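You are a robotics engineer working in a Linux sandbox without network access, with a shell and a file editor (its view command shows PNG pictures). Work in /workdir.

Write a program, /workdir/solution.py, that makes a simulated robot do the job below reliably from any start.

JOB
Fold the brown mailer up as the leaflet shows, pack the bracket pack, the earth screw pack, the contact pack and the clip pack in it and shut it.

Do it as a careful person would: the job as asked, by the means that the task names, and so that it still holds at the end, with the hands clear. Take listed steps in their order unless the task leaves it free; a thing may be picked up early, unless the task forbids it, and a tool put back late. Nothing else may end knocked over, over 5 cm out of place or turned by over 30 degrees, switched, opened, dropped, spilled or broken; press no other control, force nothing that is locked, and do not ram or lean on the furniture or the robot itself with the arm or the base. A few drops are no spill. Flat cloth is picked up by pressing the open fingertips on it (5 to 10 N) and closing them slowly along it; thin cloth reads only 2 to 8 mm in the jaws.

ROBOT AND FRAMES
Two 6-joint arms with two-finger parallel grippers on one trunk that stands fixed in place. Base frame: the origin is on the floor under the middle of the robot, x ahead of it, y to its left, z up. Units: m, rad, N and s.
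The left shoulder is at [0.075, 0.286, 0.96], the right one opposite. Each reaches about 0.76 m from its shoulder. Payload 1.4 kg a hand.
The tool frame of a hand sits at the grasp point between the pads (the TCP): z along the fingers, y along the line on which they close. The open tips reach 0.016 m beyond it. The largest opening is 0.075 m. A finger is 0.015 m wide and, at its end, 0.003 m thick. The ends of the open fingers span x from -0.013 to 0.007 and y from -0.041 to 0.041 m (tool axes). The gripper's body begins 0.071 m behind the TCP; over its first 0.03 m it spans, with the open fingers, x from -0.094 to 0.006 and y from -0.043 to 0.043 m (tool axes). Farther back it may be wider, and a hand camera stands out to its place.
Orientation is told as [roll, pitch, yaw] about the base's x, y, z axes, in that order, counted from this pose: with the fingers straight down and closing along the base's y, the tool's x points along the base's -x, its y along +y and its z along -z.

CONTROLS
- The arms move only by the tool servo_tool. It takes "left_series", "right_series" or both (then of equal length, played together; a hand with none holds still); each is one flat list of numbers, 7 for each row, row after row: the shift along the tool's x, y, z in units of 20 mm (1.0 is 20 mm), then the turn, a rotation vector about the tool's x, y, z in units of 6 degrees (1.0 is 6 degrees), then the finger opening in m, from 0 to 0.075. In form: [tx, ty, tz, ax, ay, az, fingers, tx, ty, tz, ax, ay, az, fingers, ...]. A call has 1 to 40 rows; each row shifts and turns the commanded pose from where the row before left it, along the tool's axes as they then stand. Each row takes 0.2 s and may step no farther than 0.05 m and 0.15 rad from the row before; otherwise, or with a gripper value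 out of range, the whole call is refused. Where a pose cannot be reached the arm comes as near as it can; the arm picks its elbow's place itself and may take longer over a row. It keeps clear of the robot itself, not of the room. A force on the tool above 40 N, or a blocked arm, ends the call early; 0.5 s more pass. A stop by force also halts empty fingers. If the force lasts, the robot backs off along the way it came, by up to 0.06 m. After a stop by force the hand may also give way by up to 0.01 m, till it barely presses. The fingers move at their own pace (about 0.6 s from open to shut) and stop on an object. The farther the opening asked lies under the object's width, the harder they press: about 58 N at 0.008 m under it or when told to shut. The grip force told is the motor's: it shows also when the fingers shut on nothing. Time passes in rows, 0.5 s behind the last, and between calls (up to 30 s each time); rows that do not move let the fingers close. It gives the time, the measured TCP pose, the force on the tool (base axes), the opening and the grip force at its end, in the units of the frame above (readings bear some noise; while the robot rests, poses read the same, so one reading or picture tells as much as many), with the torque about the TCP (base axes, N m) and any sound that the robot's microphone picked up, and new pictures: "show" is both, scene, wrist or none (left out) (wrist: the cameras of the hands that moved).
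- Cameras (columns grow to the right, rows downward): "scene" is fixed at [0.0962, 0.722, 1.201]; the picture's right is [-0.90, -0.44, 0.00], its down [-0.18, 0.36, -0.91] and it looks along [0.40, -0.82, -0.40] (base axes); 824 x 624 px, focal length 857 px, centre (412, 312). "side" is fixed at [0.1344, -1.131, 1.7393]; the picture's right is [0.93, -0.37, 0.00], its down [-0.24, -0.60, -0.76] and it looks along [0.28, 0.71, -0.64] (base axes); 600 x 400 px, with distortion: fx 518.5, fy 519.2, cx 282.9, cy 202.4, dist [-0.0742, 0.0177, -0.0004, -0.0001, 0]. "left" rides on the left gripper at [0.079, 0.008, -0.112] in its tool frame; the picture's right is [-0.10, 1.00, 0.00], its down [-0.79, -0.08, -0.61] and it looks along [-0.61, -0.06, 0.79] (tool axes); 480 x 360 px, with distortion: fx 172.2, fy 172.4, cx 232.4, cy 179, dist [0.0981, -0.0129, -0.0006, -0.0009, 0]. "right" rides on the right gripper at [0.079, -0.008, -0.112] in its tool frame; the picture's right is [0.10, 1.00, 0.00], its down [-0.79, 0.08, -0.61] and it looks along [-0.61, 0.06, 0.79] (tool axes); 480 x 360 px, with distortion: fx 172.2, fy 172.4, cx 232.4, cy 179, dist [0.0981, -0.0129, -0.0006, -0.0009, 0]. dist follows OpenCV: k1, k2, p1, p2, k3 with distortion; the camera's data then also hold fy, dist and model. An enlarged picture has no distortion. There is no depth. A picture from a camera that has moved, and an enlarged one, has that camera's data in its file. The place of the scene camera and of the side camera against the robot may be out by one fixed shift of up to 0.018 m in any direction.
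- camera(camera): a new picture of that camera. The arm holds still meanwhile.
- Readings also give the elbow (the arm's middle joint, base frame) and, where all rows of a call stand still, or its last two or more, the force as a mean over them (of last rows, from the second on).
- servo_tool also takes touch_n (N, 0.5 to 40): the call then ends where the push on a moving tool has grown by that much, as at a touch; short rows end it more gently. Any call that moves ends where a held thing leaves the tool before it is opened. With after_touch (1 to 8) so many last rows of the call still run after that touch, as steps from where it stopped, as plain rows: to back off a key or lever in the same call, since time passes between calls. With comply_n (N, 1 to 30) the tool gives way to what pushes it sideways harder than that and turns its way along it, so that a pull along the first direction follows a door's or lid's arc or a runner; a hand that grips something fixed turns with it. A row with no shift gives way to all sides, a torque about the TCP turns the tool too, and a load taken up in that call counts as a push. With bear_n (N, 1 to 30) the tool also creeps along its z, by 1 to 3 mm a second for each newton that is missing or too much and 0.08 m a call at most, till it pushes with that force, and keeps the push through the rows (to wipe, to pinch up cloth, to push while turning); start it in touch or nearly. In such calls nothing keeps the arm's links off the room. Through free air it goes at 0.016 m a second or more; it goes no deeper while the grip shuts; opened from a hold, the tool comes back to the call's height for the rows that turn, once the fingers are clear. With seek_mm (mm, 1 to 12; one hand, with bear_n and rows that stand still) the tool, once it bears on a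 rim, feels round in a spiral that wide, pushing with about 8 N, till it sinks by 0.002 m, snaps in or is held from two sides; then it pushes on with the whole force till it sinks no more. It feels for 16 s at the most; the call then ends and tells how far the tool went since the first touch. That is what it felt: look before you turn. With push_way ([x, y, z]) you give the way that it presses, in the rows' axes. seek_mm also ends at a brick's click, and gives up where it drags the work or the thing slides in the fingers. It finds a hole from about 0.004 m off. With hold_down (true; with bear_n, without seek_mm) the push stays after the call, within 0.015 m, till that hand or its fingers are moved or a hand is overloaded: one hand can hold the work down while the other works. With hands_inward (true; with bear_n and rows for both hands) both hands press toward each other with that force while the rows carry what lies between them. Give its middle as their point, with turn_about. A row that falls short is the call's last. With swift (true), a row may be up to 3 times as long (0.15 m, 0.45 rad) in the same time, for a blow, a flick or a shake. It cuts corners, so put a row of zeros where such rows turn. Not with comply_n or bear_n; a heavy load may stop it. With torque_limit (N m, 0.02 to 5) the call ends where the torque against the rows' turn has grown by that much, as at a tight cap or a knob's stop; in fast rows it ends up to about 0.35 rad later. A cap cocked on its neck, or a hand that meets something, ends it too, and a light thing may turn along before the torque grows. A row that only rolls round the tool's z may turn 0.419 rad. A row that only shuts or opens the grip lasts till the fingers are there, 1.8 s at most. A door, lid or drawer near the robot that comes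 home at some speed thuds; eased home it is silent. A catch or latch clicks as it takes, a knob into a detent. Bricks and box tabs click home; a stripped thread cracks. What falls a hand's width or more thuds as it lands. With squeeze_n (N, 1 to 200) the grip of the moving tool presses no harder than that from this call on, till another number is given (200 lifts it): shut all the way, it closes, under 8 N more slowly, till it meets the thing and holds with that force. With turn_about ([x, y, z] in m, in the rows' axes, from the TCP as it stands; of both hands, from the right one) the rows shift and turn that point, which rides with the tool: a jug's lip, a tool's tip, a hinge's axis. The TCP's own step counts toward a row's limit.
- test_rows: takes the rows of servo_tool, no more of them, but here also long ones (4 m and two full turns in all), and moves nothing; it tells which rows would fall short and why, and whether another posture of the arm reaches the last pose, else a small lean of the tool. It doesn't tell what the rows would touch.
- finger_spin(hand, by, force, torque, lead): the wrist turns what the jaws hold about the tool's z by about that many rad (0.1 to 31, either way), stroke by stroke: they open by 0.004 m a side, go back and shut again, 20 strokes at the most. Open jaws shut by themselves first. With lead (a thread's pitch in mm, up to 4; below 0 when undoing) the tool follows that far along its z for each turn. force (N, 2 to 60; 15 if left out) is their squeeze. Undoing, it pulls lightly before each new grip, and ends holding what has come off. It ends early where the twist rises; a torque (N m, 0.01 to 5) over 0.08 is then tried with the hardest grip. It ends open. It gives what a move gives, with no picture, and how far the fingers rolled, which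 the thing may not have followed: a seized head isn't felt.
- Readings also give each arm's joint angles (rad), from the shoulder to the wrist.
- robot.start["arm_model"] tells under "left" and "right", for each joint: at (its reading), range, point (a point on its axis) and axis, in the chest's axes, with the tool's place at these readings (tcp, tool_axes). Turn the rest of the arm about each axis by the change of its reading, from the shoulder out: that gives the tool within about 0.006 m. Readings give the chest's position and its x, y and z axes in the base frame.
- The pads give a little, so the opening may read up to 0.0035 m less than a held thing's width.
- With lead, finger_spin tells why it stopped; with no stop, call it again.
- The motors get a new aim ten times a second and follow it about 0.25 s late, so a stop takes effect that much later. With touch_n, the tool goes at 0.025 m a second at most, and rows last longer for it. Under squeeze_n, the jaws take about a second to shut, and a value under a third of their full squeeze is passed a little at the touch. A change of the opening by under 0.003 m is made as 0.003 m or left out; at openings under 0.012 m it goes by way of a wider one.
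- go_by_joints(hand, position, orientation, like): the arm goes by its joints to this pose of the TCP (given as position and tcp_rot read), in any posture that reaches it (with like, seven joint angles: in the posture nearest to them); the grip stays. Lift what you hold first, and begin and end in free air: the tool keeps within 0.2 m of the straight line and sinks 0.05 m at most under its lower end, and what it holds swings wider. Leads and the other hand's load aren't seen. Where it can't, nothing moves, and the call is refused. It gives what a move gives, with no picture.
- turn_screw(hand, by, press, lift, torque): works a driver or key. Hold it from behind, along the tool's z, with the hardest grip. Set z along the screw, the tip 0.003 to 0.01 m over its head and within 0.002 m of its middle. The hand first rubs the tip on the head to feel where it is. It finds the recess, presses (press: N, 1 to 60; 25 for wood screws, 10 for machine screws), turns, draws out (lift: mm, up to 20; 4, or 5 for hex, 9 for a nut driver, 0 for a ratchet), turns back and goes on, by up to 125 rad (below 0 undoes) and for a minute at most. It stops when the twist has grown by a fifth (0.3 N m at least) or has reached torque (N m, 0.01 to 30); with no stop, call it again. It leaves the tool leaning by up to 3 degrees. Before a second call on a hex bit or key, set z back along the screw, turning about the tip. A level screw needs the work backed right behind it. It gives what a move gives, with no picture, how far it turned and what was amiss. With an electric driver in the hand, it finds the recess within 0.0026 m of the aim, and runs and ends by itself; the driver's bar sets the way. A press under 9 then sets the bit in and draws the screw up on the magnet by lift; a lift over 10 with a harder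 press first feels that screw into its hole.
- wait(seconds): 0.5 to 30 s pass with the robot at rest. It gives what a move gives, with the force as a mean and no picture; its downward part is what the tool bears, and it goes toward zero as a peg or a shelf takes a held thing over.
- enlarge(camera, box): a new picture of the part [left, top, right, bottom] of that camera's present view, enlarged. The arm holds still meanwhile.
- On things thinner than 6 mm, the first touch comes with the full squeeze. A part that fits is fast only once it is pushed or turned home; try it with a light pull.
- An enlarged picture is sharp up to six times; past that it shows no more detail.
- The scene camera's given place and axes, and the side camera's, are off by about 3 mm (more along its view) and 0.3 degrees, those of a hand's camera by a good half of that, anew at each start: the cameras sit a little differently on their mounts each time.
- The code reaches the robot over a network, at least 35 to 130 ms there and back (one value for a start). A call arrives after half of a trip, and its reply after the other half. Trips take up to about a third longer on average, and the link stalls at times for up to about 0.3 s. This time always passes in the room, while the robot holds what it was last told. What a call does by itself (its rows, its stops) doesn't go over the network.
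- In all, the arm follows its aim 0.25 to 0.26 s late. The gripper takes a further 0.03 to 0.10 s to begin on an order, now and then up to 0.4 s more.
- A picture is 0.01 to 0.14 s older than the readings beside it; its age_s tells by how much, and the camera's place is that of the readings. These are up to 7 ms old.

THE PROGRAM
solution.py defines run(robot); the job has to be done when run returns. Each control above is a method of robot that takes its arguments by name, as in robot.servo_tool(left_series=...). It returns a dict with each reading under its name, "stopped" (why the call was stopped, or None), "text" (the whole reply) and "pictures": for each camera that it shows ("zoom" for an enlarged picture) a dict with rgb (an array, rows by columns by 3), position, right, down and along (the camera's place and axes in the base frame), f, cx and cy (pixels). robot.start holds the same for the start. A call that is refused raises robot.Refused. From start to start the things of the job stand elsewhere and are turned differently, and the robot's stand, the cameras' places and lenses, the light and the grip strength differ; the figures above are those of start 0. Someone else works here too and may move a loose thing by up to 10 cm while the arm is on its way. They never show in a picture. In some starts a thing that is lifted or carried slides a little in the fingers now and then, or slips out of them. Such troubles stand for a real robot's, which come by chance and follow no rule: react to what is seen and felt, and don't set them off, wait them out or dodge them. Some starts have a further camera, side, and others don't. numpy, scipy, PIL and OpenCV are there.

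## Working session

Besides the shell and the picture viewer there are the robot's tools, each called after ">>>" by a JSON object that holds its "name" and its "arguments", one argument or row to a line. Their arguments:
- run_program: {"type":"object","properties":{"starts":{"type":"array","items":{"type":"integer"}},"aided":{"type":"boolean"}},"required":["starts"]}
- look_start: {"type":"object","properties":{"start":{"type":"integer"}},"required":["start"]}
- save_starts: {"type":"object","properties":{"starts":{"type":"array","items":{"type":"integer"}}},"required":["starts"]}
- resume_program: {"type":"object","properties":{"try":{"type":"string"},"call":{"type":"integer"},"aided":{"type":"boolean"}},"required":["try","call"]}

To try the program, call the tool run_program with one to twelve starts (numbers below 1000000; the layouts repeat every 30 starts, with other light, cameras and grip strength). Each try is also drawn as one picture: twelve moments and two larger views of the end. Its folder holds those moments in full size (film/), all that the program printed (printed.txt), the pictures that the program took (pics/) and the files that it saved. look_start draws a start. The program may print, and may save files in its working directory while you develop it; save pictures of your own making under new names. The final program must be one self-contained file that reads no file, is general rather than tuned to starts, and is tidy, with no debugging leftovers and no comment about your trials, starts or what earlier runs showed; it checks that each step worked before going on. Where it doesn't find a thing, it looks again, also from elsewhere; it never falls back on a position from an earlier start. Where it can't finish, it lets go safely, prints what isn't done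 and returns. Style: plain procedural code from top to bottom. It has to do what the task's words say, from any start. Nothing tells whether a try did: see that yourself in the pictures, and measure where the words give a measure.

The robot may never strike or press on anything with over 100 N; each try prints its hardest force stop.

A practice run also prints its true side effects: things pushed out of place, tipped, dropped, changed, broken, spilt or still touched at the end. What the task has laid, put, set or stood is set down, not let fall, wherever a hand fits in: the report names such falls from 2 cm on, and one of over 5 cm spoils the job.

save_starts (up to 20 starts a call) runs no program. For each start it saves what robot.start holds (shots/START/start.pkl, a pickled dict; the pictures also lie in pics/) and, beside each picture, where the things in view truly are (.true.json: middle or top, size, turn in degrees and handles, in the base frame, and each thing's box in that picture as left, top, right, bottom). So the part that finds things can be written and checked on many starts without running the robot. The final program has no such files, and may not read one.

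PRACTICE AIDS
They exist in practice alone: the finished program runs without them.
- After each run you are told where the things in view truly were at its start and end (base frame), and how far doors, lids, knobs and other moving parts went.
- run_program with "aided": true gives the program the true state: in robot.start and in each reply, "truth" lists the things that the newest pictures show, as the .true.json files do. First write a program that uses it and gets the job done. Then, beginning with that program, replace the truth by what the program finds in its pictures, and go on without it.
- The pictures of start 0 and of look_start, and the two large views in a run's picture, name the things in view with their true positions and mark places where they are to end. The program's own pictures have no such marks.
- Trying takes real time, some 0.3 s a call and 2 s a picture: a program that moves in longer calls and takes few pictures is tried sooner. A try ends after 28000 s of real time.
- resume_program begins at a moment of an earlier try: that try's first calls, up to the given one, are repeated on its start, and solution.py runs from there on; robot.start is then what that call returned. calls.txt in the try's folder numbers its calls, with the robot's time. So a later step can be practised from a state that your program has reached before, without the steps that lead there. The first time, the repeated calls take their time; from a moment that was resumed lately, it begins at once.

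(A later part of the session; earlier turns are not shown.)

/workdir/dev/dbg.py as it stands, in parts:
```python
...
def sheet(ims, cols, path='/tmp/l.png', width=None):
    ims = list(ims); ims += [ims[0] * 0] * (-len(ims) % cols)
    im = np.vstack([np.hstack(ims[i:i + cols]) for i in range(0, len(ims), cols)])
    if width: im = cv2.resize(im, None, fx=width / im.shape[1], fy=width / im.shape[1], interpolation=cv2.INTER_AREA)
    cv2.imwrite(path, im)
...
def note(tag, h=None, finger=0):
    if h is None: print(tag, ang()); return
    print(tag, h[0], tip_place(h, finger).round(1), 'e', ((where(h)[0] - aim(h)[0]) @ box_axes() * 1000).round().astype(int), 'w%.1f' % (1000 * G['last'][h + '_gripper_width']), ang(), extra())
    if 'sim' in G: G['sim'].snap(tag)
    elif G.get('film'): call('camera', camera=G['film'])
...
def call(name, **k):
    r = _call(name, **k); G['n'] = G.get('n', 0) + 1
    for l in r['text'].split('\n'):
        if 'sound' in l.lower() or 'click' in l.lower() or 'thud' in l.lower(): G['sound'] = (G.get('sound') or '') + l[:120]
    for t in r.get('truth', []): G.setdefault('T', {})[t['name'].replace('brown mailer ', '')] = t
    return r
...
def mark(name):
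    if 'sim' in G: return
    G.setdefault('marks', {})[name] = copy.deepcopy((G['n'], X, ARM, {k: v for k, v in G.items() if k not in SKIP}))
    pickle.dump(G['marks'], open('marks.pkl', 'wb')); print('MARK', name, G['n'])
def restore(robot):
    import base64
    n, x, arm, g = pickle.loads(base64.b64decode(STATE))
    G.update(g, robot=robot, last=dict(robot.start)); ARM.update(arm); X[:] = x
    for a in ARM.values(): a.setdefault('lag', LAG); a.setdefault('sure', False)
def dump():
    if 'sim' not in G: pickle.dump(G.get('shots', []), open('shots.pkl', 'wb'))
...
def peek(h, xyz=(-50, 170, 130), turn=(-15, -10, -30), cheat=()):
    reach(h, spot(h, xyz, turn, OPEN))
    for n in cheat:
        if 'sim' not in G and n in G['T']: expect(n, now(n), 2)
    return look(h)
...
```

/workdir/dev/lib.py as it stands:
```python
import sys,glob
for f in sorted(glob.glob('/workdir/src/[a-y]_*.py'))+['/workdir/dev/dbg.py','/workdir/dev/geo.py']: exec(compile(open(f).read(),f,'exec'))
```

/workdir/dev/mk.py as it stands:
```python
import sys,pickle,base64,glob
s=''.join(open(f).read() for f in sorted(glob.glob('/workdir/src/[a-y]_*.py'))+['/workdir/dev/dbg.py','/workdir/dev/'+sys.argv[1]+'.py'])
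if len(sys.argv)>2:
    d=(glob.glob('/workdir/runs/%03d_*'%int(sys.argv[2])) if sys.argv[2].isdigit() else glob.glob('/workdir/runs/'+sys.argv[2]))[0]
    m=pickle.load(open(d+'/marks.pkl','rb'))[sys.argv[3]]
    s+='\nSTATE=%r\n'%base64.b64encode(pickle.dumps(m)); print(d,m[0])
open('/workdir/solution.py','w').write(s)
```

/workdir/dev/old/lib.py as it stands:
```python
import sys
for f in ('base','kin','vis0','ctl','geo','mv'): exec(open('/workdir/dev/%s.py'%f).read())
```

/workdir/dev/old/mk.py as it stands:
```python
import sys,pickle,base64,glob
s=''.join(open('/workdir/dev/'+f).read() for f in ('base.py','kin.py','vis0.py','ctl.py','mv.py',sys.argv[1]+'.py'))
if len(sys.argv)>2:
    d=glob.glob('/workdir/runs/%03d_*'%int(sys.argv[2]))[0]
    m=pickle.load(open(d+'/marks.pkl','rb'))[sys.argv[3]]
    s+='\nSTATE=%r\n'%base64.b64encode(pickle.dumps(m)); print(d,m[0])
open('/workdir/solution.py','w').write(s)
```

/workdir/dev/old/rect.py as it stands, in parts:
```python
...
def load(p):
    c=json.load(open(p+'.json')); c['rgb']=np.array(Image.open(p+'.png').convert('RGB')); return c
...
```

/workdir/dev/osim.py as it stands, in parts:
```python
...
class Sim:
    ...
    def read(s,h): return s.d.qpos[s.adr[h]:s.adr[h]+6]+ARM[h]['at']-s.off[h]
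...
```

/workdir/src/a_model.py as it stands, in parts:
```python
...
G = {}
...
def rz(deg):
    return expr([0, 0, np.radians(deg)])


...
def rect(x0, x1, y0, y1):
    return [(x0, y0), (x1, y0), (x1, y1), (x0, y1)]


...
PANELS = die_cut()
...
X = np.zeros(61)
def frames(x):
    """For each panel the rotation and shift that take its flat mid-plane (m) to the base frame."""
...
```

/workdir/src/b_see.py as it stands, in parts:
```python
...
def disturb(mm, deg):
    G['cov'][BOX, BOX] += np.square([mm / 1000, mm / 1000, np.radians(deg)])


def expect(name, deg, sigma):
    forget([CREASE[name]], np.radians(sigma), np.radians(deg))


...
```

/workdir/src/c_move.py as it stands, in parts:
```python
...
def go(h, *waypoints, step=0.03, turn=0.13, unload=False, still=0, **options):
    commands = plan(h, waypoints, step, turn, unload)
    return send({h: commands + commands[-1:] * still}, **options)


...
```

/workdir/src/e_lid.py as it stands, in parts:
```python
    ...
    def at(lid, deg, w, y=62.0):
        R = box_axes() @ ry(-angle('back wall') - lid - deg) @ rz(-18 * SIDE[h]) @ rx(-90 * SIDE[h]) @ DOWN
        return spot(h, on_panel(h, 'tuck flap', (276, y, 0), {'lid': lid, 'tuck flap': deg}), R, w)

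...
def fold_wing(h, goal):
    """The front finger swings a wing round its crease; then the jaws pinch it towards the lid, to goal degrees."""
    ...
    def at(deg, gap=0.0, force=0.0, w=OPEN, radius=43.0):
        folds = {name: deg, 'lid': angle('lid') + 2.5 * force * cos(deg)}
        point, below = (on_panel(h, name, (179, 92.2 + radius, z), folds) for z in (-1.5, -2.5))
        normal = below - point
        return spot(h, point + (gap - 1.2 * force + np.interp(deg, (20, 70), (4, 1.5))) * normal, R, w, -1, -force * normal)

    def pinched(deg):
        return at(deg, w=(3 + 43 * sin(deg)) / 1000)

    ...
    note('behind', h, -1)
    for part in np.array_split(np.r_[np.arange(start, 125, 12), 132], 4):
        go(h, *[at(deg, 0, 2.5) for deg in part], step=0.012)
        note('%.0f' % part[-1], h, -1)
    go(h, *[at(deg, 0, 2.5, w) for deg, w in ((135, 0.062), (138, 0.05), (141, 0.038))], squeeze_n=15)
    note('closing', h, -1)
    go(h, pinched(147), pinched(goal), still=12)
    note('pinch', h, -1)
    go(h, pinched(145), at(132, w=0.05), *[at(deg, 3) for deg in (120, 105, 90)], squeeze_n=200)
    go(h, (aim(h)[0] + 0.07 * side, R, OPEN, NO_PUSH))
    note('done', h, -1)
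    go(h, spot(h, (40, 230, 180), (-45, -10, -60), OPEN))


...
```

View /workdir/runs/044_start20/film.png

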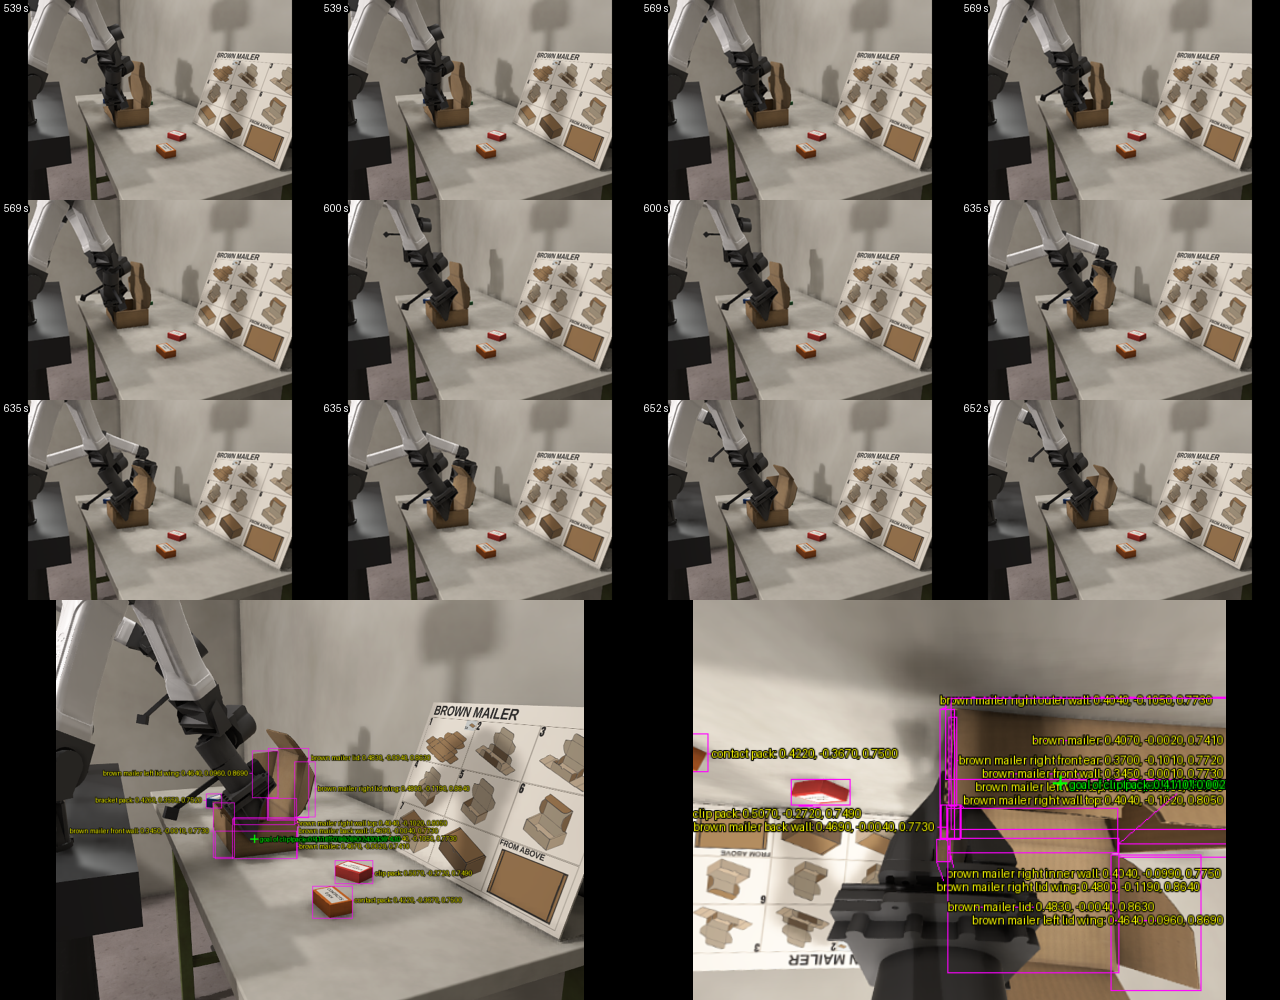

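```bash
cd /workdir && ls runs/044_start20 runs/044_start20/film runs/044_start20/pics | head -60; tail -40 runs/044_start20/calls.txt | cut -c1-200; cat dev/osim.py
```

```text
runs/044_start20:
calls.txt
film
film.png
marks.pkl
pics
printed.txt
shots.pkl
solution.py

runs/044_start20/film:
00_539s.png
01_539s.png
02_569s.png
03_569s.png
04_569s.png
05_600s.png
06_600s.png
07_635s.png
08_635s.png
09_635s.png
10_652s.png
11_652s.png

runs/044_start20/pics:
416_left.json
416_left.png
426_left.json
426_left.png
438_left.json
438_left.png
451_left.json
451_left.png
348 581.4 s servo_tool
349 583.9 s servo_tool
350 584.7 s go_by_joints
351 586.1 s servo_tool
352 586.2 s camera
353 587.9 s servo_tool
354 588.0 s camera
355 590.3 s servo_tool
356 592.9 s servo_tool
357 594.9 s servo_tool
358 595.9 s servo_tool
359 597.0 s servo_tool
360 598.6 s servo_tool
361 599.8 s servo_tool
362 602.6 s servo_tool
363 602.8 s camera
364 608.8 s servo_tool
365 610.2 s servo_tool
366 614.1 s servo_tool
367 615.3 s servo_tool
368 616.5 s servo_tool
369 618.1 s servo_tool
370 619.5 s servo_tool
371 621.3 s servo_tool
372 622.5 s servo_tool
373 627.7 s servo_tool
374 630.1 s servo_tool
375 630.2 s camera
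376 634.6 s servo_tool
377 636.1 s servo_tool
378 637.3 s servo_tool
379 638.5 s servo_tool
380 639.8 s servo_tool
381 641.8 s servo_tool
382 645.2 s servo_tool
383 646.9 s servo_tool
384 648.2 s servo_tool
385 649.8 s servo_tool
386 652.2 s servo_tool
387 652.3 s camera
# offline physics stand-in for the robot (dev only); exec after lib.py
import mujoco, copy
START0=pickle.load(open('/workdir/shots/20/start.pkl','rb'))
KP=STIFFNESS; BAND=LAG
def panels():
    Pn={'base':(None,None,None,0,rect(-61.5,61.5,-103.2,103.2)),
        'front wall':('base',(-61.5,0),(0,1,0),200,rect(-124.6,-63,-100,100)),
        'back wall':('base',(61.5,0),(0,-1,0),200,rect(63,124.6,-100,100)),
        'lid':('back wall',(124.6,0),(0,-1,0),185,rect(126,244.2,-92.3,92.3)),
        'tuck flap':('lid',(244.2,0),(0,-1,0),174,[(245.5,-87),(282,-87),(301,-76),(304,-65),(304,65),(301,76),(282,87),(245.5,87)])}
    for n,g in (('left',1),('right',-1)):
        m=lambda L,sx=1:[(sx*x,g*y) for x,y in L]
        ear=[(65.5,103),(122.8,103),(121,134),(106.5,156.8),(69,156.8),(65.5,153)]
        Pn[n+' front ear']=('front wall',(0,g*100),(g,0,0),57,m(ear,-1)); Pn[n+' back ear']=('back wall',(0,g*100),(g,0,0),57,m(ear))
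        Pn[n+' outer wall']=('base',(0,g*103.2),(g,0,0),127,m(rect(-63.5,63.5,104.5,166.3)))
        Pn[n+' wall top']=(n+' outer wall',(0,g*166.3),(g,0,0),119,m(rect(-59.5,59.5,166.3,173)))
        Pn[n+' inner wall']=(n+' wall top',(0,g*173),(g,0,0),119,m([(-59.5,173),(59.5,173),(56,233.5),(-56,233.5)]))
        Pn[n+' lid wing']=('lid',(0,g*92.2),(g,0,0),111,m([(127,93),(131,106),(141,120),(158,133.5),(180,146),(220.5,146),(238.5,93)]))
    return Pn
OPANELS=panels()
def model(box=(0.42,0,0),mu=0.8,packs=()):
    meshes=[]; V=lambda a:' '.join('%.5f'%x for x in np.ravel(a))
    def mesh(p,name,cls):
        meshes.append('<mesh name="%s" vertex="%s"/>'%(name,V(p))); return '<geom name="%s" mesh="%s" class="%s"/>'%(name,name,cls)
    arms=''
    for h in ('left','right'):
        a=ARM[h]; L,F=links(h); prev=np.zeros(3); s=''
        for k in range(6):
            c=a['point'][k]
            s+='<body name="%s%d" pos="%s" gravcomp="1"><inertial pos="0 0 0" mass="%g" diaginertia=".002 .002 .002"/><joint name="%s%d" axis="%s" armature="%g" damping="%g" frictionloss="%g" solimpfriction=".99 .999 .001" solreffriction=".005 1"/>'%(h,k,V(c-prev),[.1,1.,1.,.5,.4,.6][k],h,k,V(a['axis'][k]),.03 if k<3 else .005,6 if k<3 else 1.0,KP[k]*BAND[k]); prev=c
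            for i,p in enumerate(L.get(k,[])): s+=mesh(p-c,'%s.l%d.%d'%(h[0],k,i),'arm')
        for sd,ps in F.items():
            s+='<body name="%sf%d" gravcomp="1"><inertial pos="0 0 0" mass=".05" diaginertia="1e-4 1e-4 1e-4"/><joint name="%sf%d" type="slide" axis="%s" armature="1" damping="60" range="0 .0375" solreflimit=".005 1"/>'%(h,sd,h,sd,V(sd*a['R'][:,1]))
            for i,p in enumerate(ps): s+=mesh(p-prev,'%s.f%+d.%d'%(h[0],sd,i),'arm')
            s+='</body>'
        arms+=s+'</body>'*6
    def panel(n,o):
        par,c,ax,L,poly=OPANELS[n]; c=np.array([*(c or (0,0)),0])/1000
        s='<body name="%s" pos="%s">'%(n,V(c-o))
        s+='<joint name="%s" axis="%s" range="-1.5 3.1" armature="2e-5" damping="%g" stiffness="1"/>'%(n,V(ax),L*4e-5) if par else '<freejoint/>'
        s+=mesh(np.array([(x,y,z) for x,y in poly for z in (-1.45,1.45)])/1000-c,n,'card')
        return s+''.join(panel(k,c) for k in OPANELS if OPANELS[k][0]==n)+'</body>'
    b=panel('base',np.zeros(3))
    b=b.replace('<body name="base" pos="0.00000 0.00000 0.00000">','<body name="base" pos="%g %g .7415" euler="0 0 %g">'%(box[0],box[1],np.radians(box[2])))
    pk=''.join('<body name="%s" pos="%s" euler="0 0 %g"><freejoint/><geom name="%s" type="box" size="%s" class="card" density="500"/></body>'%(n,V([x,y,.74+sz[2]/2000]),np.radians(a),n,V(np.array(sz)/2000)) for n,sz,x,y,a in packs)
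    eq=''.join('<joint joint1="%sf1" joint2="%sf-1" solref=".005 1"/>'%(h,h) for h in ARM)
    return mujoco.MjModel.from_xml_string('''<mujoco><compiler angle="radian"/><option timestep=".002" integrator="implicitfast" cone="elliptic" impratio="10"/>
<default><geom solref=".005 1" solimp=".98 .999 .001"/><default class="arm"><geom type="mesh" contype="2" conaffinity="1" friction="%g"/></default><default class="card"><geom type="mesh" contype="1" conaffinity="1" friction=".6" density="200"/></default></default>
<asset>%s</asset><worldbody><geom name="table" type="plane" size="1 1 1" pos="0 0 .74" friction=".35" priority="1"/><geom name="slab" type="box" size=".125 .45 .03" pos=".035 0 .85" contype="0" conaffinity="0"/>%s%s%s</worldbody><equality>%s</equality></mujoco>'''%(mu,''.join(meshes),arms,b,pk,eq))
class Kin:
    def __init__(s,m):
        s.m=m; s.d=mujoco.MjData(m); nm=[m.geom(i).name for i in range(m.ngeom)]; s.nm=nm
        s.g={h:[i for i,n in enumerate(nm) if n.startswith(h[0]+'.')] for h in ARM}; s.slab=nm.index('slab')
        s.adr={h:m.joint(h+'0').qposadr[0] for h in ARM}; s.cards=[nm.index(n) for n in OPANELS]
    def put(s,h,q,w):
        s.d.qpos[s.adr[h]:s.adr[h]+6]=q-ARM[h]['at']; s.d.qpos[s.adr[h]+6:s.adr[h]+8]=w/2
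    def dist(s,A,B,mx=0.08):
        m,d=s.m,s.d; A=np.array(A); B=np.array(B)
        lo=np.linalg.norm(d.geom_xpos[A][:,None]-d.geom_xpos[B],axis=2)-m.geom_rbound[A][:,None]-m.geom_rbound[B]; best=(mx,None,None)
        for k in np.argsort(lo,axis=None):
            i,j=divmod(k,len(B))
            if lo[i,j]>best[0]: break
            x=mujoco.mj_geomDistance(m,d,A[i],B[j],mx,None)
            if x==0: x=mujoco.mj_geomDistance(m,d,B[j],A[i],mx*1.7,None)
            if x==0: continue
            if x<best[0]: best=(x,s.nm[A[i]],s.nm[B[j]])
        return best
    def gaps(s):
        mujoco.mj_kinematics(s.m,s.d)
        return s.dist(s.g['left'],s.g['right']), min(s.dist([i for i in s.g[h] if '.l1' not in s.nm[i]],[s.slab]) for h in ARM)
class Sim:
    def __init__(s,box=(0.42,0,0),mu=0.8,packs=(),keep=0.6,stiff=1.0,off=None,folds=None,lock=None,load=0):
        load_arms(START0); s.m=m=model(box,mu,packs); s.d=d=mujoco.MjData(m); s.K=Kin(m); s.keep=keep
        s.hn=[n for n in OPANELS if OPANELS[n][0]]; s.j=np.array([m.joint(n).id for n in s.hn]); s.qa=m.jnt_qposadr[s.j]
        s.ty=np.array([OPANELS[n][3] for n in s.hn])*1e-3*stiff; s.top=np.zeros(len(s.j)); s.rest=np.zeros(len(s.j))
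        s.off=off or {h:np.zeros(6) for h in ARM}; s.packs=[p[0] for p in packs]
        s.q={h:ARM[h]['at'].copy() for h in ARM}; s.aim={h:s.q[h].copy() for h in ARM}; s.cmd={h:fk(h,s.q[h]) for h in ARM}
        s.w={h:.075 for h in ARM}; s.wa=dict(s.w); s.sq={h:58. for h in ARM}
        s.adr=s.K.adr; s.dof={h:m.joint(h+'0').dofadr[0] for h in ARM}
        for h in ARM: d.qpos[s.adr[h]+6:s.adr[h]+8]=.0375; d.qpos[s.adr[h]:s.adr[h]+6]=s.off[h]
        s.lock=lock or {}; b=m.body('base'); b.inertia[:]*=1+load/b.mass[0]/2; b.mass[0]+=load
        for n in s.lock: m.dof_armature[m.joint(n).dofadr[0]]=2e-4; m.dof_damping[m.joint(n).dofadr[0]]=.05
        for n,a in {**(folds or {}),**s.lock}.items():
            i=s.hn.index(n); d.qpos[s.qa[i]]=np.radians(a); s.top[i]=np.radians(a/keep+9.5); s.rest[i]=np.radians(a)-(s.top[i]-np.radians(a))/3
        s.touch={}; s.warn={}; s.frames=[]; s.peak=np.zeros(len(s.j)); s.crease(); mujoco.mj_forward(m,d)
        s.start=dict(s.reply(),arm_model=START0['arm_model']); s.start['chest position']=START0['chest position']
    def crease(s):
        th=s.d.qpos[s.qa]; y=np.radians(9.5); s.top=np.maximum(s.top,np.abs(th)); rng=(y+(1-s.keep)*np.maximum(s.top-y,0))/.75
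        s.rest=np.clip(s.rest,th-rng,th+np.minimum(rng,np.radians(42))); s.peak=np.maximum(s.peak,th)
        k1=.8*s.ty/rng; k2=.2*s.ty/.02; s.r2=np.clip(getattr(s,'r2',th+.02*(th>0)),th-.02,th+.02)
        s.m.qpos_spring[s.qa]=(k1*s.rest+k2*s.r2)/(k1+k2); s.m.jnt_stiffness[s.j]=k1+k2
        for n,a in getattr(s,'lock',{}).items(): i=s.hn.index(n); s.m.qpos_spring[s.qa[i]]=np.radians(a); s.m.jnt_stiffness[s.j[i]]=6
    def read(s,h): return s.d.qpos[s.adr[h]:s.adr[h]+6]+ARM[h]['at']-s.off[h]
    def run(s,T,q1=None):
        m,d=s.m,s.d; n=int(round(T/.004)); q0=dict(s.q)
        for i in range(n):
            for h in ARM:
                if q1 and h in q1: s.q[h]=q0[h]+(q1[h]-q0[h])*(i+1)/n
                s.aim[h]+=(s.q[h]-s.aim[h])*.035; k=s.dof[h]
                d.qfrc_applied[k:k+6]=KP*(s.aim[h]-s.read(h))
                w=2*d.qpos[s.adr[h]+6]; s.wa[h]+=np.clip(s.w[h]-(.008 if s.w[h]==0 else 0)-s.wa[h],-5e-4,5e-4)
                d.qfrc_applied[k+6:k+8]=np.clip((s.wa[h]-w)*7000,-s.sq[h],40)
            s.crease(); mujoco.mj_step(m,d,2)
            if i%10==0:
                f=np.zeros(6); tot={}
                for c in range(d.ncon):
                    a,b=(s.K.nm[g] for g in d.contact.geom[c])
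                    if a[1]=='.' or b[1]=='.' or (a in s.packs)!=(b in s.packs) and 'table' not in (a,b):
                        mujoco.mj_contactForce(m,d,c,f); k=tuple(sorted((a,b),key=lambda x:x[1]!='.')); tot[k]=tot.get(k,0)+f[0]
                for k,v in tot.items():
                    if v>.15: s.touch[k]=max(s.touch.get(k,0),v)
    def reply(s,**k):
        r=dict(stopped=None,text='',pictures={},t=s.d.time,**k)
        for h in ARM:
            q=s.read(h); p,R=fk(h,q); J=fk(h,q,True)[2]
            r[h+'_position']=list(p); r[h+'_tcp_rot']=list(Rotation.from_matrix(R@DOWN).as_euler('xyz')); r[h+'_joint angles']=list(np.insert(q,2,0))
            r[h+'_gripper_width']=max(0,2*s.d.qpos[s.adr[h]+6]); r[h+'_contact_force']=''
        b=s.d.body('base'); R=b.xmat.reshape(3,3)
        r['truth']=[dict(name='brown mailer',centre=np.round(b.xpos,4).tolist(),yaw=round(float(np.degrees(np.arctan2(R[1,0],R[0,0]))-90),1),tilt=round(float(np.degrees(np.arccos(min(1,R[2,2])))),1))]
        r['truth']+=[dict(name='brown mailer '+n,now=float(np.degrees(s.d.qpos[a])),centre=s.d.body(n).xipos.tolist()) for n,a in zip(s.hn,s.qa)]
        for n in s.packs: R=s.d.body(n).xmat.reshape(3,3); r['truth'].append(dict(name=n,centre=np.round(s.d.body(n).xpos,4).tolist(),yaw=float(np.degrees(np.arctan2(R[1,0],R[0,0])))))
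        return r
    def servo_tool(s,left_series=None,right_series=None,squeeze_n=None,**k):
        rows={h:np.reshape(x,(-1,7)) for h,x in (('left',left_series),('right',right_series)) if x is not None}
        for h in rows:
            if squeeze_n: s.sq[h]=min(58,squeeze_n)
        for i in range(len(next(iter(rows.values())))):
            q1={}
            for h,x in rows.items():
                p,R=s.cmd[h]; s.cmd[h]=(p+R@x[i,:3]*.02,R@expr(x[i,3:6]*np.radians(6))); s.w[h]=x[i,6]
                q1[h],e=ik(h,*s.cmd[h],s.q[h])
                if e>1e-3: s.warn['reach '+h]=max(s.warn.get('reach '+h,0),round(e*1000))
            s.run(.2,q1)
            for h in ARM: s.K.put(h,s.read(h)+s.off[h],2*s.d.qpos[s.adr[h]+6])
            for x,a,b in s.K.gaps():
                if x<.015 and x!=0: s.warn[a+'/'+b]=min(s.warn.get(a+'/'+b,99),round(x*1000))
        s.run(.56); return s.reply()
    def wait(s,seconds): s.run(min(seconds,1)); return s.reply()
    def camera(s,**k): return s.reply()
    enlarge=camera
    def news(s):
        t=' '.join('%s>%s:%.0f'%(a,''.join(w[0] for w in b.split()) if ' ' in b else b,v) for (a,b),v in sorted(s.touch.items()) if not (b.endswith('wall') and '.f' in a and v>12 and not G.get('all'))); w=dict(s.warn); s.touch={}; s.warn={}
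        return t+(' WARN %s'%w if w else '')
    def snap(s,tag=''):
        m,d=s.m,s.d; P=[]
        for i,n in enumerate(s.K.nm):
            if n=='table': continue
            if m.geom_type[i]==7: k=m.geom_dataid[i]; v=m.mesh_vert[m.mesh_vertadr[k]:m.mesh_vertadr[k]+m.mesh_vertnum[k]]
            else: v=boxp(*[(-x,x) for x in m.geom_size[i]])
            P.append((n,v@d.geom_xmat[i].reshape(3,3).T+d.geom_xpos[i]))
        s.frames.append((tag,P))
    def film(s,views=((200,35),),cols=4,S=330,span=.5,c=None):
        ims=[]
        for tag,P in s.frames:
          for az,el in views:
            a,e=np.radians([az,el]); f=np.array([np.cos(e)*np.cos(a),np.cos(e)*np.sin(a),np.sin(e)]); r=np.array([-np.sin(a),np.cos(a),0]); u=np.cross(f,r)
            im=np.full((S,S,3),240,np.uint8); o=np.array(c if c is not None else dict(P)['base'].mean(0)+[0,0,.08])
            for n,v in sorted(P,key=lambda x:x[1].mean(0)@f if x[0]!='base' else -9):
                if n=='slab' or '.l1' in n: continue
                H=(cv2.convexHull(np.float32(np.c_[(v-o)@r,-(v-o)@u]*S/span+S/2))*8).astype(np.int32); ov=im.copy()
                col=(200,120,120) if n[:2]=='l.' else (120,170,120) if n[:2]=='r.' else (110,170,215) if n in OPANELS else (90,90,230)
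                cv2.fillConvexPoly(ov,H,col,cv2.LINE_AA,3); im=cv2.addWeighted(ov,.6,im,.4,0); cv2.polylines(im,[H],True,(30,30,30),1,cv2.LINE_AA,3)
            cv2.putText(im,str(tag),(3,14),0,.5,(0,0,200),1); ims.append(im)
        ims+=[ims[0]*0]*(-len(ims)%cols)
        cv2.imwrite('/tmp/l.png',np.vstack([np.hstack(ims[i:i+cols]) for i in range(0,len(ims),cols)]))
def osetup(**k):
    S=Sim(**k); G.clear(); begin(S); G['sim']=S; PLAY[:]=0
    go_both({h:[parked(h)] for h in HANDS}); look('left')
    return S

TRAY={'front wall':88.8,'back wall':89,**{h+' '+n:a for h in HANDS for n,a in (('front ear',89.5),('back ear',89.5),('outer wall',89.6),('wall top',80),('inner wall',99.5))}}
```

```bash
cd /workdir && python - <<'E'
import re
s=open('src/e_lid.py').read()
s=s.replace("""    go(h, pinched(145), at(132, w=0.05), *[at(deg, 3) for deg in (120, 105, 90)], squeeze_n=200)
""","""    call('wait', seconds=G.get('hold_s', 5))
    note('held', h, -1)
    for waypoint in (pinched(145), at(132, w=0.05), *[at(deg, 3) for deg in (120, 105, 90)]):
        go(h, waypoint, squeeze_n=200)
        note('open', h, -1)
""")
open('src/e_lid.py','w').write(s)
E
cat > dev/e28.py <<'E'
def run(robot):
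    if 'sim' not in G: restore(robot)
    G['min']=1.5; G['hide']=('wall',' ear')
    h,o='left','right'
    fold_wing(h,162); expect('left lid wing',75,8); expect('lid',-8,6); disturb(3,1); peek(h,(-50,190,200),(-30,-35,-20))
    G['hold_s']=25
    fold_wing(h,172); expect('left lid wing',85,8); expect('lid',-8,6); disturb(3,1); peek(h,(-50,190,200),(-30,-35,-20)); mark('wing')
    dump()
E
cd dev && python mk.py e28 44 tuck
```

```text
/workdir/runs/044_start20 375
```

>>> {"name": "resume_program", "arguments": {
  "try": "044_start20",
  "call": 375,
  "aided": true
}}

```text
start 20: the program ran to its end; ended at 710 s after 34 calls; force stops 0; side effects: so box right side is still touched; so box right inner is still touched; picture: runs/045_start20/film.png
truly, at the start (base frame, m): brown mailer middle [0.391, 0.021, 0.741], turned -93.0 degrees; bracket pack middle [0.426, 0.355, 0.752], turned -137.0 degrees; brown mailer inside top [0.395, 0.021, 0.743], turned -93.0 degrees; earth screw pack middle [0.582, 0.207, 0.749], turned -159.0 degrees; contact pack middle [0.422, -0.367, 0.75], turned -88.0 degrees; clip pack middle [0.504, -0.269, 0.749], turned 121.0 degrees; brown mailer left front ear middle [0.306, 0.153, 0.741], turned to -0.0 degrees (shut 90.0, open 0.0); brown mailer front wall middle [0.298, 0.026, 0.741], turned to 0.0 degrees (shut 90.0, open 0.0); brown mailer left outer wall middle [0.398, 0.156, 0.741], turned to 0.0 degrees (shut 90.0, open 0.0); brown mailer right front ear middle [0.293, -0.101, 0.741], turned to -0.0 degrees (shut 90.0, open 0.0); brown mailer left wall top middle [0.399, 0.191, 0.741], turned to 0.0 degrees (shut 90.0, open 0.0); brown mailer right outer wall middle [0.384, -0.113, 0.741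], turned to 0.0 degrees (shut 90.0, open 0.0); brown mailer right wall top middle [0.383, -0.148, 0.741], turned to 0.0 degrees (shut 90.0, open 0.0); brown mailer left inner wall middle [0.401, 0.225, 0.741], turned to 0.0 degrees (shut 90.0, open 0.0); brown mailer right inner wall middle [0.381, -0.182, 0.741], turned to 0.0 degrees (shut 90.0, open 0.0); brown mailer left back ear middle [0.489, 0.144, 0.741], turned to 0.0 degrees (shut 90.0, open 0.0)
truly, at the end (base frame, m): brown mailer middle [0.408, -0.002, 0.741], turned -92.0 degrees; bracket pack middle [0.426, 0.355, 0.752], turned -137.0 degrees; brown mailer inside top [0.412, -0.002, 0.743], turned -92.0 degrees; earth screw pack middle [0.58, 0.215, 0.749], turned -172.0 degrees; contact pack middle [0.422, -0.367, 0.75], turned -88.0 degrees; clip pack middle [0.507, -0.272, 0.749], turned 115.0 degrees; brown mailer right front ear middle [0.371, -0.101, 0.772], turned to 89.8 degrees (shut 90.0, open 0.0); brown mailer right inner wall middle [0.405, -0.099, 0.775], turned to 100.1 degrees (shut 90.0, open 0.0); brown mailer right outer wall middle [0.405, -0.105, 0.773], turned to 90.3 degrees (shut 90.0, open 0.0); brown mailer right wall top middle [0.405, -0.102, 0.805], turned to 80.3 degrees (shut 90.0, open 0.0); brown mailer front wall middle [0.346, -0.001, 0.773], turned to 89.4 degrees (shut 90.0, open 0.0); brown mailer right lid wing middle [0.479, -0.12, 0.864], turned to 1.3 degrees (shut 90.0, open 0.0); brown mailer back wall middle [0.47, -0.004, 0.773], turned to 89.5 degrees (shut 90.0, open 0.0); brown mailer lid middle [0.483, -0.005, 0.863], turned to -12.3 degrees (shut 90.0, open 0.0); brown mailer left lid wing middle [0.464, 0.083, 0.869], turned to 103.5 degrees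 (shut 90.0, open 0.0); brown mailer left wall top middle [0.411, 0.098, 0.805], turned to 80.4 degrees (shut 90.0, open 0.0)
truly, parts that move: brown mailer left front ear turns from 90 (shut) to 0 (open) degrees: -0 at the start, -0 to -0 on the way, -0 at the end; brown mailer front wall turns from 90 (shut) to 0 (open) degrees: 0 at the start, 0 to 89.4 on the way, 89.4 at the end; brown mailer left outer wall turns from 90 (shut) to 0 (open) degrees: 0 at the start, 0 to 89.6 on the way, 89.6 at the end; brown mailer right front ear turns from 90 (shut) to 0 (open) degrees: -0 at the start, -0 to 89.8 on the way, 89.8 at the end; brown mailer left wall top turns from 90 (shut) to 0 (open) degrees: 0 at the start, 0 to 80.4 on the way, 80.4 at the end; brown mailer right outer wall turns from 90 (shut) to 0 (open) degrees: 0 at the start, 0 to 90.4 on the way, 90.3 at the end; brown mailer right wall top turns from 90 (shut) to 0 (open) degrees: 0 at the start, 0 to 80.3 on the way, 80.3 at the end; brown mailer left inner wall turns from 90 (shut) to 0 (open) degrees: 0 at the start, 0 to 98.9 on the way, 98.9 at the end
75.0 llwi=101 li=-9 | 405 -2 1 a-1 t0 
132 l [ 46.6  63.4 127.1] e [ 1  0 -1] w75.0 llwi=140 li=-16 tfl=51 | 406 -2 1 a-1 t0 
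closing l [ 41.3  59.6 121.5] e [-1  1 -8] w57.7 llwi=138 li=-15 | 406 -2 1 a-1 t0 
pinch l [ 56.9  52.  119.8] e [-1  0 -6] w14.7 llwi=164 li=-11 tfl=51 | 406 -2 1 a-1 t0 
held l [ 57.3  51.8 119.9] e [-1  0 -6] w14.7 llwi=164 li=-11 tfl=51 | 406 -2 1 a-1 t0 
open l [ 44.   55.1 117.3] e [-2 -1 -8] w27.9 llwi=148 li=-10 | 406 -2 0 a-1 t0 
open l [ 40.2  65.7 130.8] e [0 0 1] w49.9 llwi=128 li=-16 tfl=51 | 407 -2 0 a-1 t0 
open l [ 34.5  76.1 129.7] e [1 0 0] w75.0 llwi=116 li=-13 | 407 -2 0 a-1 t0 
open l [ 34.   86.8 130.6] e [3 0 1] w74.9 llwi=103 li=-13 | 407 -2 0 a-1 t0 
open l [ 33.3  98.6 129.9] e [2 0 0] w74.9 llwi=97 li=-13 | 407 -2 0 a-1 t0 
done l [ 35.7 169.7 128.5] e [ 5  2 -1] w74.9 llwi=97 | 407 -2 0 a-1 t0  TIGHT l4:0.09
 look#0 l True 0.78 moved [-0.5 -0.   0.3] fwa=88/89 bwa=89/90 li=-12/-13 tfl=52/? lfea=90/? lbea=90/? lowa=91/? lwto=80/80 liwa=100/99 llwi=76/97 rfea=90/? rbea=90/? rowa=90/90 rwto=85/80 riwa=95/100
behind l [ 36.3 117.8 123.1] e [-3  0 -8] w74.9 llwi=97 li=-13 | 407 -2 0 a-1 t0  SHORT 1 TIGHT l4:0.09
88 l [ 26.8  87.5 131.3] e [-7 -7 -1] w75.0 llwi=100 li=-12 | 407 -2 0 a-1 t0 
112 l [ 35.7  71.3 131.2] e [-3 -6 -1] w75.0 llwi=123 li=-13 tfl=51 | 407 -2 1 a-1 t0 
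124 l [ 42.2  64.5 130.1] e [-2 -4 -3] w75.0 llwi=134 li=-13 tfl=51 | 407 -2 0 a-1 t0 
132 l [ 51.3  61.5 130. ] e [ 3 -2  1] w75.0 llwi=144 li=-15 tfl=51 | 407 -2 0 a-1 t0 
closing l [ 46.4  59.1 124.4] e [ 3  0 -6] w60.3 llwi=143 li=-14 tfl=51 | 407 -2 1 a-1 t0 
pinch l [ 65.1  49.2 122.7] e [-1 -1 -2] w11.2 llwi=170 li=-14 tfl=48 | 407 -2 1 a-1 t0 
held l [ 68.7  48.6 122.5] e [ 2 -1 -2] w9.2 llwi=172 li=-14 tfl=47 | 408 -2 1 a-2 t0 
open l [ 47.4  54.8 119.7] e [-2 -2 -7] w27.4 llwi=150 li=-11 | 408 -2 1 a-2 t0 
open l [ 42.6  65.5 132.2] e [0 0 1] w50.4 llwi=132 li=-13 tfl=47 | 408 -2 0 a-2 t0 
open l [ 36.2  75.9 131.7] e [0 0 1] w75.0 llwi=117 li=-12 | 408 -2 0 a-2 t0 
open l [ 35.5  86.4 132.4] e [ 2 -1  1] w75.0 llwi=106 li=-12 | 408 -2 0 a-2 t0 
open l [ 35.7  98.4 131.8] e [2 0 0] w75.0 llwi=104 li=-12 | 408 -2 0 a-2 t0 
done l [ 37.6 168.3 130.2] e [ 4  1 -1] w75.0 llwi=104 | 408 -2 0 a-2 t0  SHORT 2 TIGHT l4:0.09
 look#1 l True 0.75 moved [-2.8  0.1 -0.4] fwa=88/89 bwa=89/90 li=-13/-12 tfl=51/? lfea=90/? lbea=90/? lowa=91/? lwto=80/80 liwa=100/99 llwi=86/104 rfea=90/? rbea=90/? rowa=90/90 rwto=85/80 riwa=95/100
MARK wing 409
```

```bash
cd /workdir
ls shots/0 shots/0/pics; python - <<'E'
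import json
for n in ('scene',):
    d=json.load(open('/workdir/shots/0/pics/000_%s.true.json'%n))
    for t in (d if isinstance(d,list) else d.get('things',d)):
        if 'now' not in t: print(t)
E
cat dev/geo.py dev/opt.py; cat /tmp/o.py
```

```text
shots/0:
pics
start.pkl

shots/0/pics:
000_left.json
000_left.png
000_left.true.json
000_right.json
000_right.png
000_right.true.json
000_scene.json
000_scene.png
000_scene.true.json
000_side.json
000_side.png
000_side.true.json
{'name': 'brown mailer', 'centre': [0.431, -0.064, 0.741], 'size': [0.206, 0.123, 0.003], 'yaw': -110.0, 'tilt': 0, 'foot_top_z': [0.74, 0.743], 'box': [347, 329, 554, 428]}
{'name': 'bracket pack', 'centre': [0.483, 0.281, 0.752], 'size': [0.11, 0.04, 0.024], 'yaw': 12.0, 'tilt': 0, 'foot_top_z': [0.74, 0.764], 'box': [147, 489, 295, 564]}
{'name': 'brown mailer inside', 'top': [0.435, -0.065, 0.743], 'size': [0.162, 0.096], 'yaw': -110.0}
{'name': 'earth screw pack', 'centre': [0.611, 0.231, 0.749], 'size': [0.055, 0.04, 0.018], 'yaw': 179.0, 'tilt': 0, 'foot_top_z': [0.74, 0.758], 'box': [106, 434, 183, 486]}
{'name': 'contact pack', 'centre': [0.557, -0.535, 0.75], 'size': [0.058, 0.036, 0.02], 'yaw': -111.0, 'tilt': 0, 'foot_top_z': [0.74, 0.76], 'box': [479, 220, 520, 244]}
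{'name': 'clip pack', 'centre': [0.362, -0.376, 0.749], 'size': [0.052, 0.038, 0.018], 'yaw': 42.0, 'tilt': 0, 'foot_top_z': [0.74, 0.758], 'box': [567, 272, 614, 297]}
# offline convex model of the arms (dev only)
import numpy as np, itertools
def boxp(x,y,z): return np.array(list(itertools.product(x,y,z)),float)
def cyl(a,b,r,n=10):
    a,b=np.array(a,float),np.array(b,float); d=(b-a)/np.linalg.norm(b-a); u=np.cross(d,[.3,.5,.8]); u/=np.linalg.norm(u); v=np.cross(d,u)
    c=[r*(np.cos(t)*u+np.sin(t)*v) for t in np.arange(n)*2*np.pi/n]
    return np.vstack([a+c,b+c])
# finger (+y side), tool frame mm, inner face at y=0
GFINGER=[np.vstack([boxp((-5,4),(0,3),(15,)),boxp((-8,4),(0,3.5),(12,)),boxp((-18,5),(0,6),(0,))]),
        np.vstack([boxp((-18,5),(0,6),(0,)),boxp((-57,6),(2,17),(-47,))]),
        np.vstack([boxp((-57,6),(2,17),(-47,)),boxp((-94,6),(3,28),(-63,-70))])]
def hand_parts(g):
    c=np.array([86,8*g,-123]); Rc=np.array([[-.1*g,1,0],[-.79,-.08*g,-.61],[-.61,-.06*g,.79]])
    return [boxp((-94,6),(-46,46),(-71,-91)), cyl((-44,0,-91),(-44,0,-137),29), boxp((-90,-70),(-14,14),(-91,-111)),
            boxp((-20,80),(8*g-4,8*g+4),(-127,-119)), boxp((-12,12),(-12,12),(-12,12))@Rc+c]
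def link_frames(h,q):
    """transform of each link from the arm_model pose"""
    a=ARM[h]; R=np.eye(3); t=np.zeros(3); out=[]
    for w,c,d in zip(a['axis'],a['point'],q-a['at']):
        Q=expr(w*d); t=t+R@(c-Q@c); R=R@Q; out.append((R,t))
    return out
def links(h):
    """convex pieces per link in world at the arm_model pose"""
    a=ARM[h]; P=a['point']; A=a['axis']; g=1 if h=='left' else -1
    T=lambda v: v/1000@a['R'].T+a['tcp']
    z=a['R'][:,2]; o=T(np.array([-44,0,0.])); n=A[4]
    j5=o+z*((P[4]-o)@z); n=n*np.sign((P[4]-j5)@n)
    mid=lambda p: p-A[1]*((p-P[0])@A[1])
    e,w=mid(P[2]),mid(P[3]); s=mid(P[1])
    L={1:[cyl(s,e,.036)],2:[cyl(e,w,.036),cyl(e-A[1]*.04,e+A[1]*.04,.04)],
       3:[cyl(w-A[1]*.035,w+A[1]*.035,.032),cyl(w,j5+(w-j5)*.55,.033),cyl(j5+n*.030-z*.005,j5+n*.090-z*.005,.034)],
       4:[cyl(T(np.array([-44,0,-137.])),T(np.array([-44,0,-198.])),.03)],5:[T(p) for p in hand_parts(g)]}
    return L,{s_:[T(p*[1,s_,1]) for p in GFINGER] for s_ in (1,-1)}
def pieces(h,q,w):
    L,F=ARM[h].setdefault('geo',None) or links(h); ARM[h]['geo']=(L,F)
    fr=link_frames(h,q); out=[]
    for k,ps in L.items(): out+=[(k,p@fr[k][0].T+fr[k][1]) for p in ps]
    for s,ps in F.items(): out+=[(6+i,(p+s*w/2*ARM[h]['R'][:,1])@fr[5][0].T+fr[5][1]) for i,p in enumerate(ps)]
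    return out
# orientation search along a path (dev only); exec after osim
import itertools
def set_state(S, folds):
    K=S.K; d=K.d; d.qpos[:]=S.d.qpos
    for n,a in folds.items(): d.qpos[S.qa[S.hn.index(n)]]=np.radians(a)
def clearance(S,h,wp,q0,ignore=(),tipskip=True):
    """(score mm, what, q)"""
    K=S.K; q,short=motor_for(h,wp[0],wp[1],q0)
    if short>1e-3: return -50-short*1e3,'ik',q0
    lo,hi=ARM[h]['range'].T; m=np.minimum(q-lo,hi-q); m[2]=(m[2]-.25)/2
    K.put(h,q,wp[2]); mujoco.mj_kinematics(K.m,K.d)
    mine=[i for i in K.g[h] if '.l1' not in K.nm[i]]
    cards=[i for i in K.cards if K.nm[i] not in ignore]
    body=[i for i in mine if '.f' not in K.nm[i] or K.nm[i][-1]=='2']
    near=[i for i in cards if K.nm[i] in ('base',) or 'outer' in K.nm[i] or 'inner' in K.nm[i] or 'top' in K.nm[i]] if tipskip else []
    out=[(m.min()*.15,'J%d'%(m.argmin()+1),''),K.dist(mine,[i for i in cards if i not in near],.04),K.dist(body,near+[i for i in K.cards if K.nm[i] in ignore]+[K.nm.index('table')],.04)]
    a=K.dist(mine,[K.slab],.06); out.append((a[0]-.012,*a[1:]))
    a=K.dist(mine,K.g[OTHER[h]],.06); out.append((a[0]-.005,*a[1:]))
    b=min(out,key=lambda x:x[0]); return b[0]*1e3,'%s/%s'%b[1:],q
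def search(S,h,stations,grid,jump=1,extra=None):
    """stations: list of (make(turn)->waypoint, folds, ignore). grid: three lists. Maximises the least clearance, then the sum."""
    shape=tuple(map(len,grid)); T=[];W=[]
    for make,folds,ignore in stations:
        set_state(S,folds); t=np.zeros(shape); w={}; q0=ARM[h]['q']
        for ix in np.ndindex(shape):
            turn=tuple(g[i] for g,i in zip(grid,ix)); wp=make(turn)
            if wp is None: t[ix],w[ix]=-99,'no'; continue
            t[ix],w[ix],_=clearance(S,h,wp,q0,ignore)
        T.append(t);W.append(w)
    cost=[np.exp(-np.clip(t,-30,40)/6) for t in T]; acc=[cost[0]]; back=[]
    for c in cost[1:]:
        a=np.full(shape,1e18); b={}
        for ix in np.ndindex(shape):
            for dx in itertools.product(range(-jump,jump+1),repeat=3):
                j=tuple(np.add(ix,dx))
                if min(j)<0 or any(np.greater_equal(j,shape)): continue
                v=acc[-1][j]+c[ix]+.01*np.abs(dx).sum()
                if v<a[ix]: a[ix]=v;b[ix]=j
        acc.append(a);back.append(b)
    ix=np.unravel_index(acc[-1].argmin(),shape); path=[ix]
    for b in back[::-1]: path.append(b[path[-1]])
    for k,ix in enumerate(path[::-1]): print(k,tuple(g[i] for g,i in zip(grid,ix)),'%.0f'%T[k][ix],W[k][ix])
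turned=pitched
exec(open('/workdir/dev/lib.py').read()); exec(open('/workdir/dev/osim.py').read()); exec(open('/workdir/dev/opt.py').read())
yaw=float(sys.argv[1])
S=osetup(box=(.415,0,yaw),mu=.6,folds={'lid':0,'tuck flap':55},lock=TRAY,load=.1)
h='left'
take_front_wall('right',55,-35); look('left')
st=[]
for deg in (0,25,50,75,100,120,140,160):
    F={'lid':0,'left lid wing':deg,'tuck flap':55}
    st.append((lambda t,F=F:against(h,'left lid wing',(186,136),F,rz(t[0]+yaw)@rx(t[1])@rz(t[2])@DOWN,14),F,()))
search(S,h,st,([-40,-30,-20,-10,0,10,20,30,40,50,60],[-40,-50,-60,-70],[90,65,40,15,-10,-35,-60,-85]))
```

```bash
cd /workdir && cat > /tmp/lay.py <<'E'
import sys
exec(open('/workdir/dev/lib.py').read())
import json,glob
def things(s):
    T={}
    for f in glob.glob('/workdir/shots/%d/pics/*.true.json'%s):
        d=json.load(open(f))
        for t in (d if isinstance(d,list) else d.get('things',d)): T[t['name']]=t
    return T
ims=[];S=260
P=lambda p:(int(S/2-p[1]*S/1.3),int(S*.72-(p[0]-.05)*S/1.3))
names=set()
for s in range(30):
    T=things(s); names|={n for n in T if 'mailer' not in n}
    im=np.full((int(S*.75),S,3),255,np.uint8)
    m=T['brown mailer']; X[:]=0; X[:3]=*m['centre'][:2],np.radians(m['yaw']+90)
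    for n,(R,t) in frames(X).items():
        pts=np.array([(x,y,0) for x,y in PANELS[n][3]])/1000@R.T+t
        cv2.fillPoly(im,[np.array([P(p) for p in pts])],(140,190,220))
    for n,c in (('bracket pack',(255,0,0)),('earth screw pack',(0,160,0)),('contact pack',(0,130,255)),('clip pack',(0,0,220)))+tuple((n,(90,90,90)) for n in T if 'mailer' not in n and 'pack' not in n):
        if n not in T: print(s,'no',n); continue
        t=T[n]; a=np.array([(x,y,0) for x,y in rect(-.5,.5,-.5,.5)])*[*t['size'][:2],0]@rz(t['yaw']).T+t.get('centre',t.get('top'))
        cv2.fillPoly(im,[np.array([P(p) for p in a])],c)
    for g in (1,-1):
        cv2.circle(im,P((.075,g*.286)),int(.48*S/1.3),(180,180,180))
    cv2.putText(im,str(s),(3,14),0,.5,(0,0,0)); cv2.rectangle(im,(0,0),(S-1,int(S*.75)-1),(0,0,0)); ims.append(im)
sheet(ims,6); print(names)
E
python /tmp/lay.py
```

```text
{'earth screw pack', 'clip pack', 'leaflet', 'contact pack', 'bracket pack'}
```

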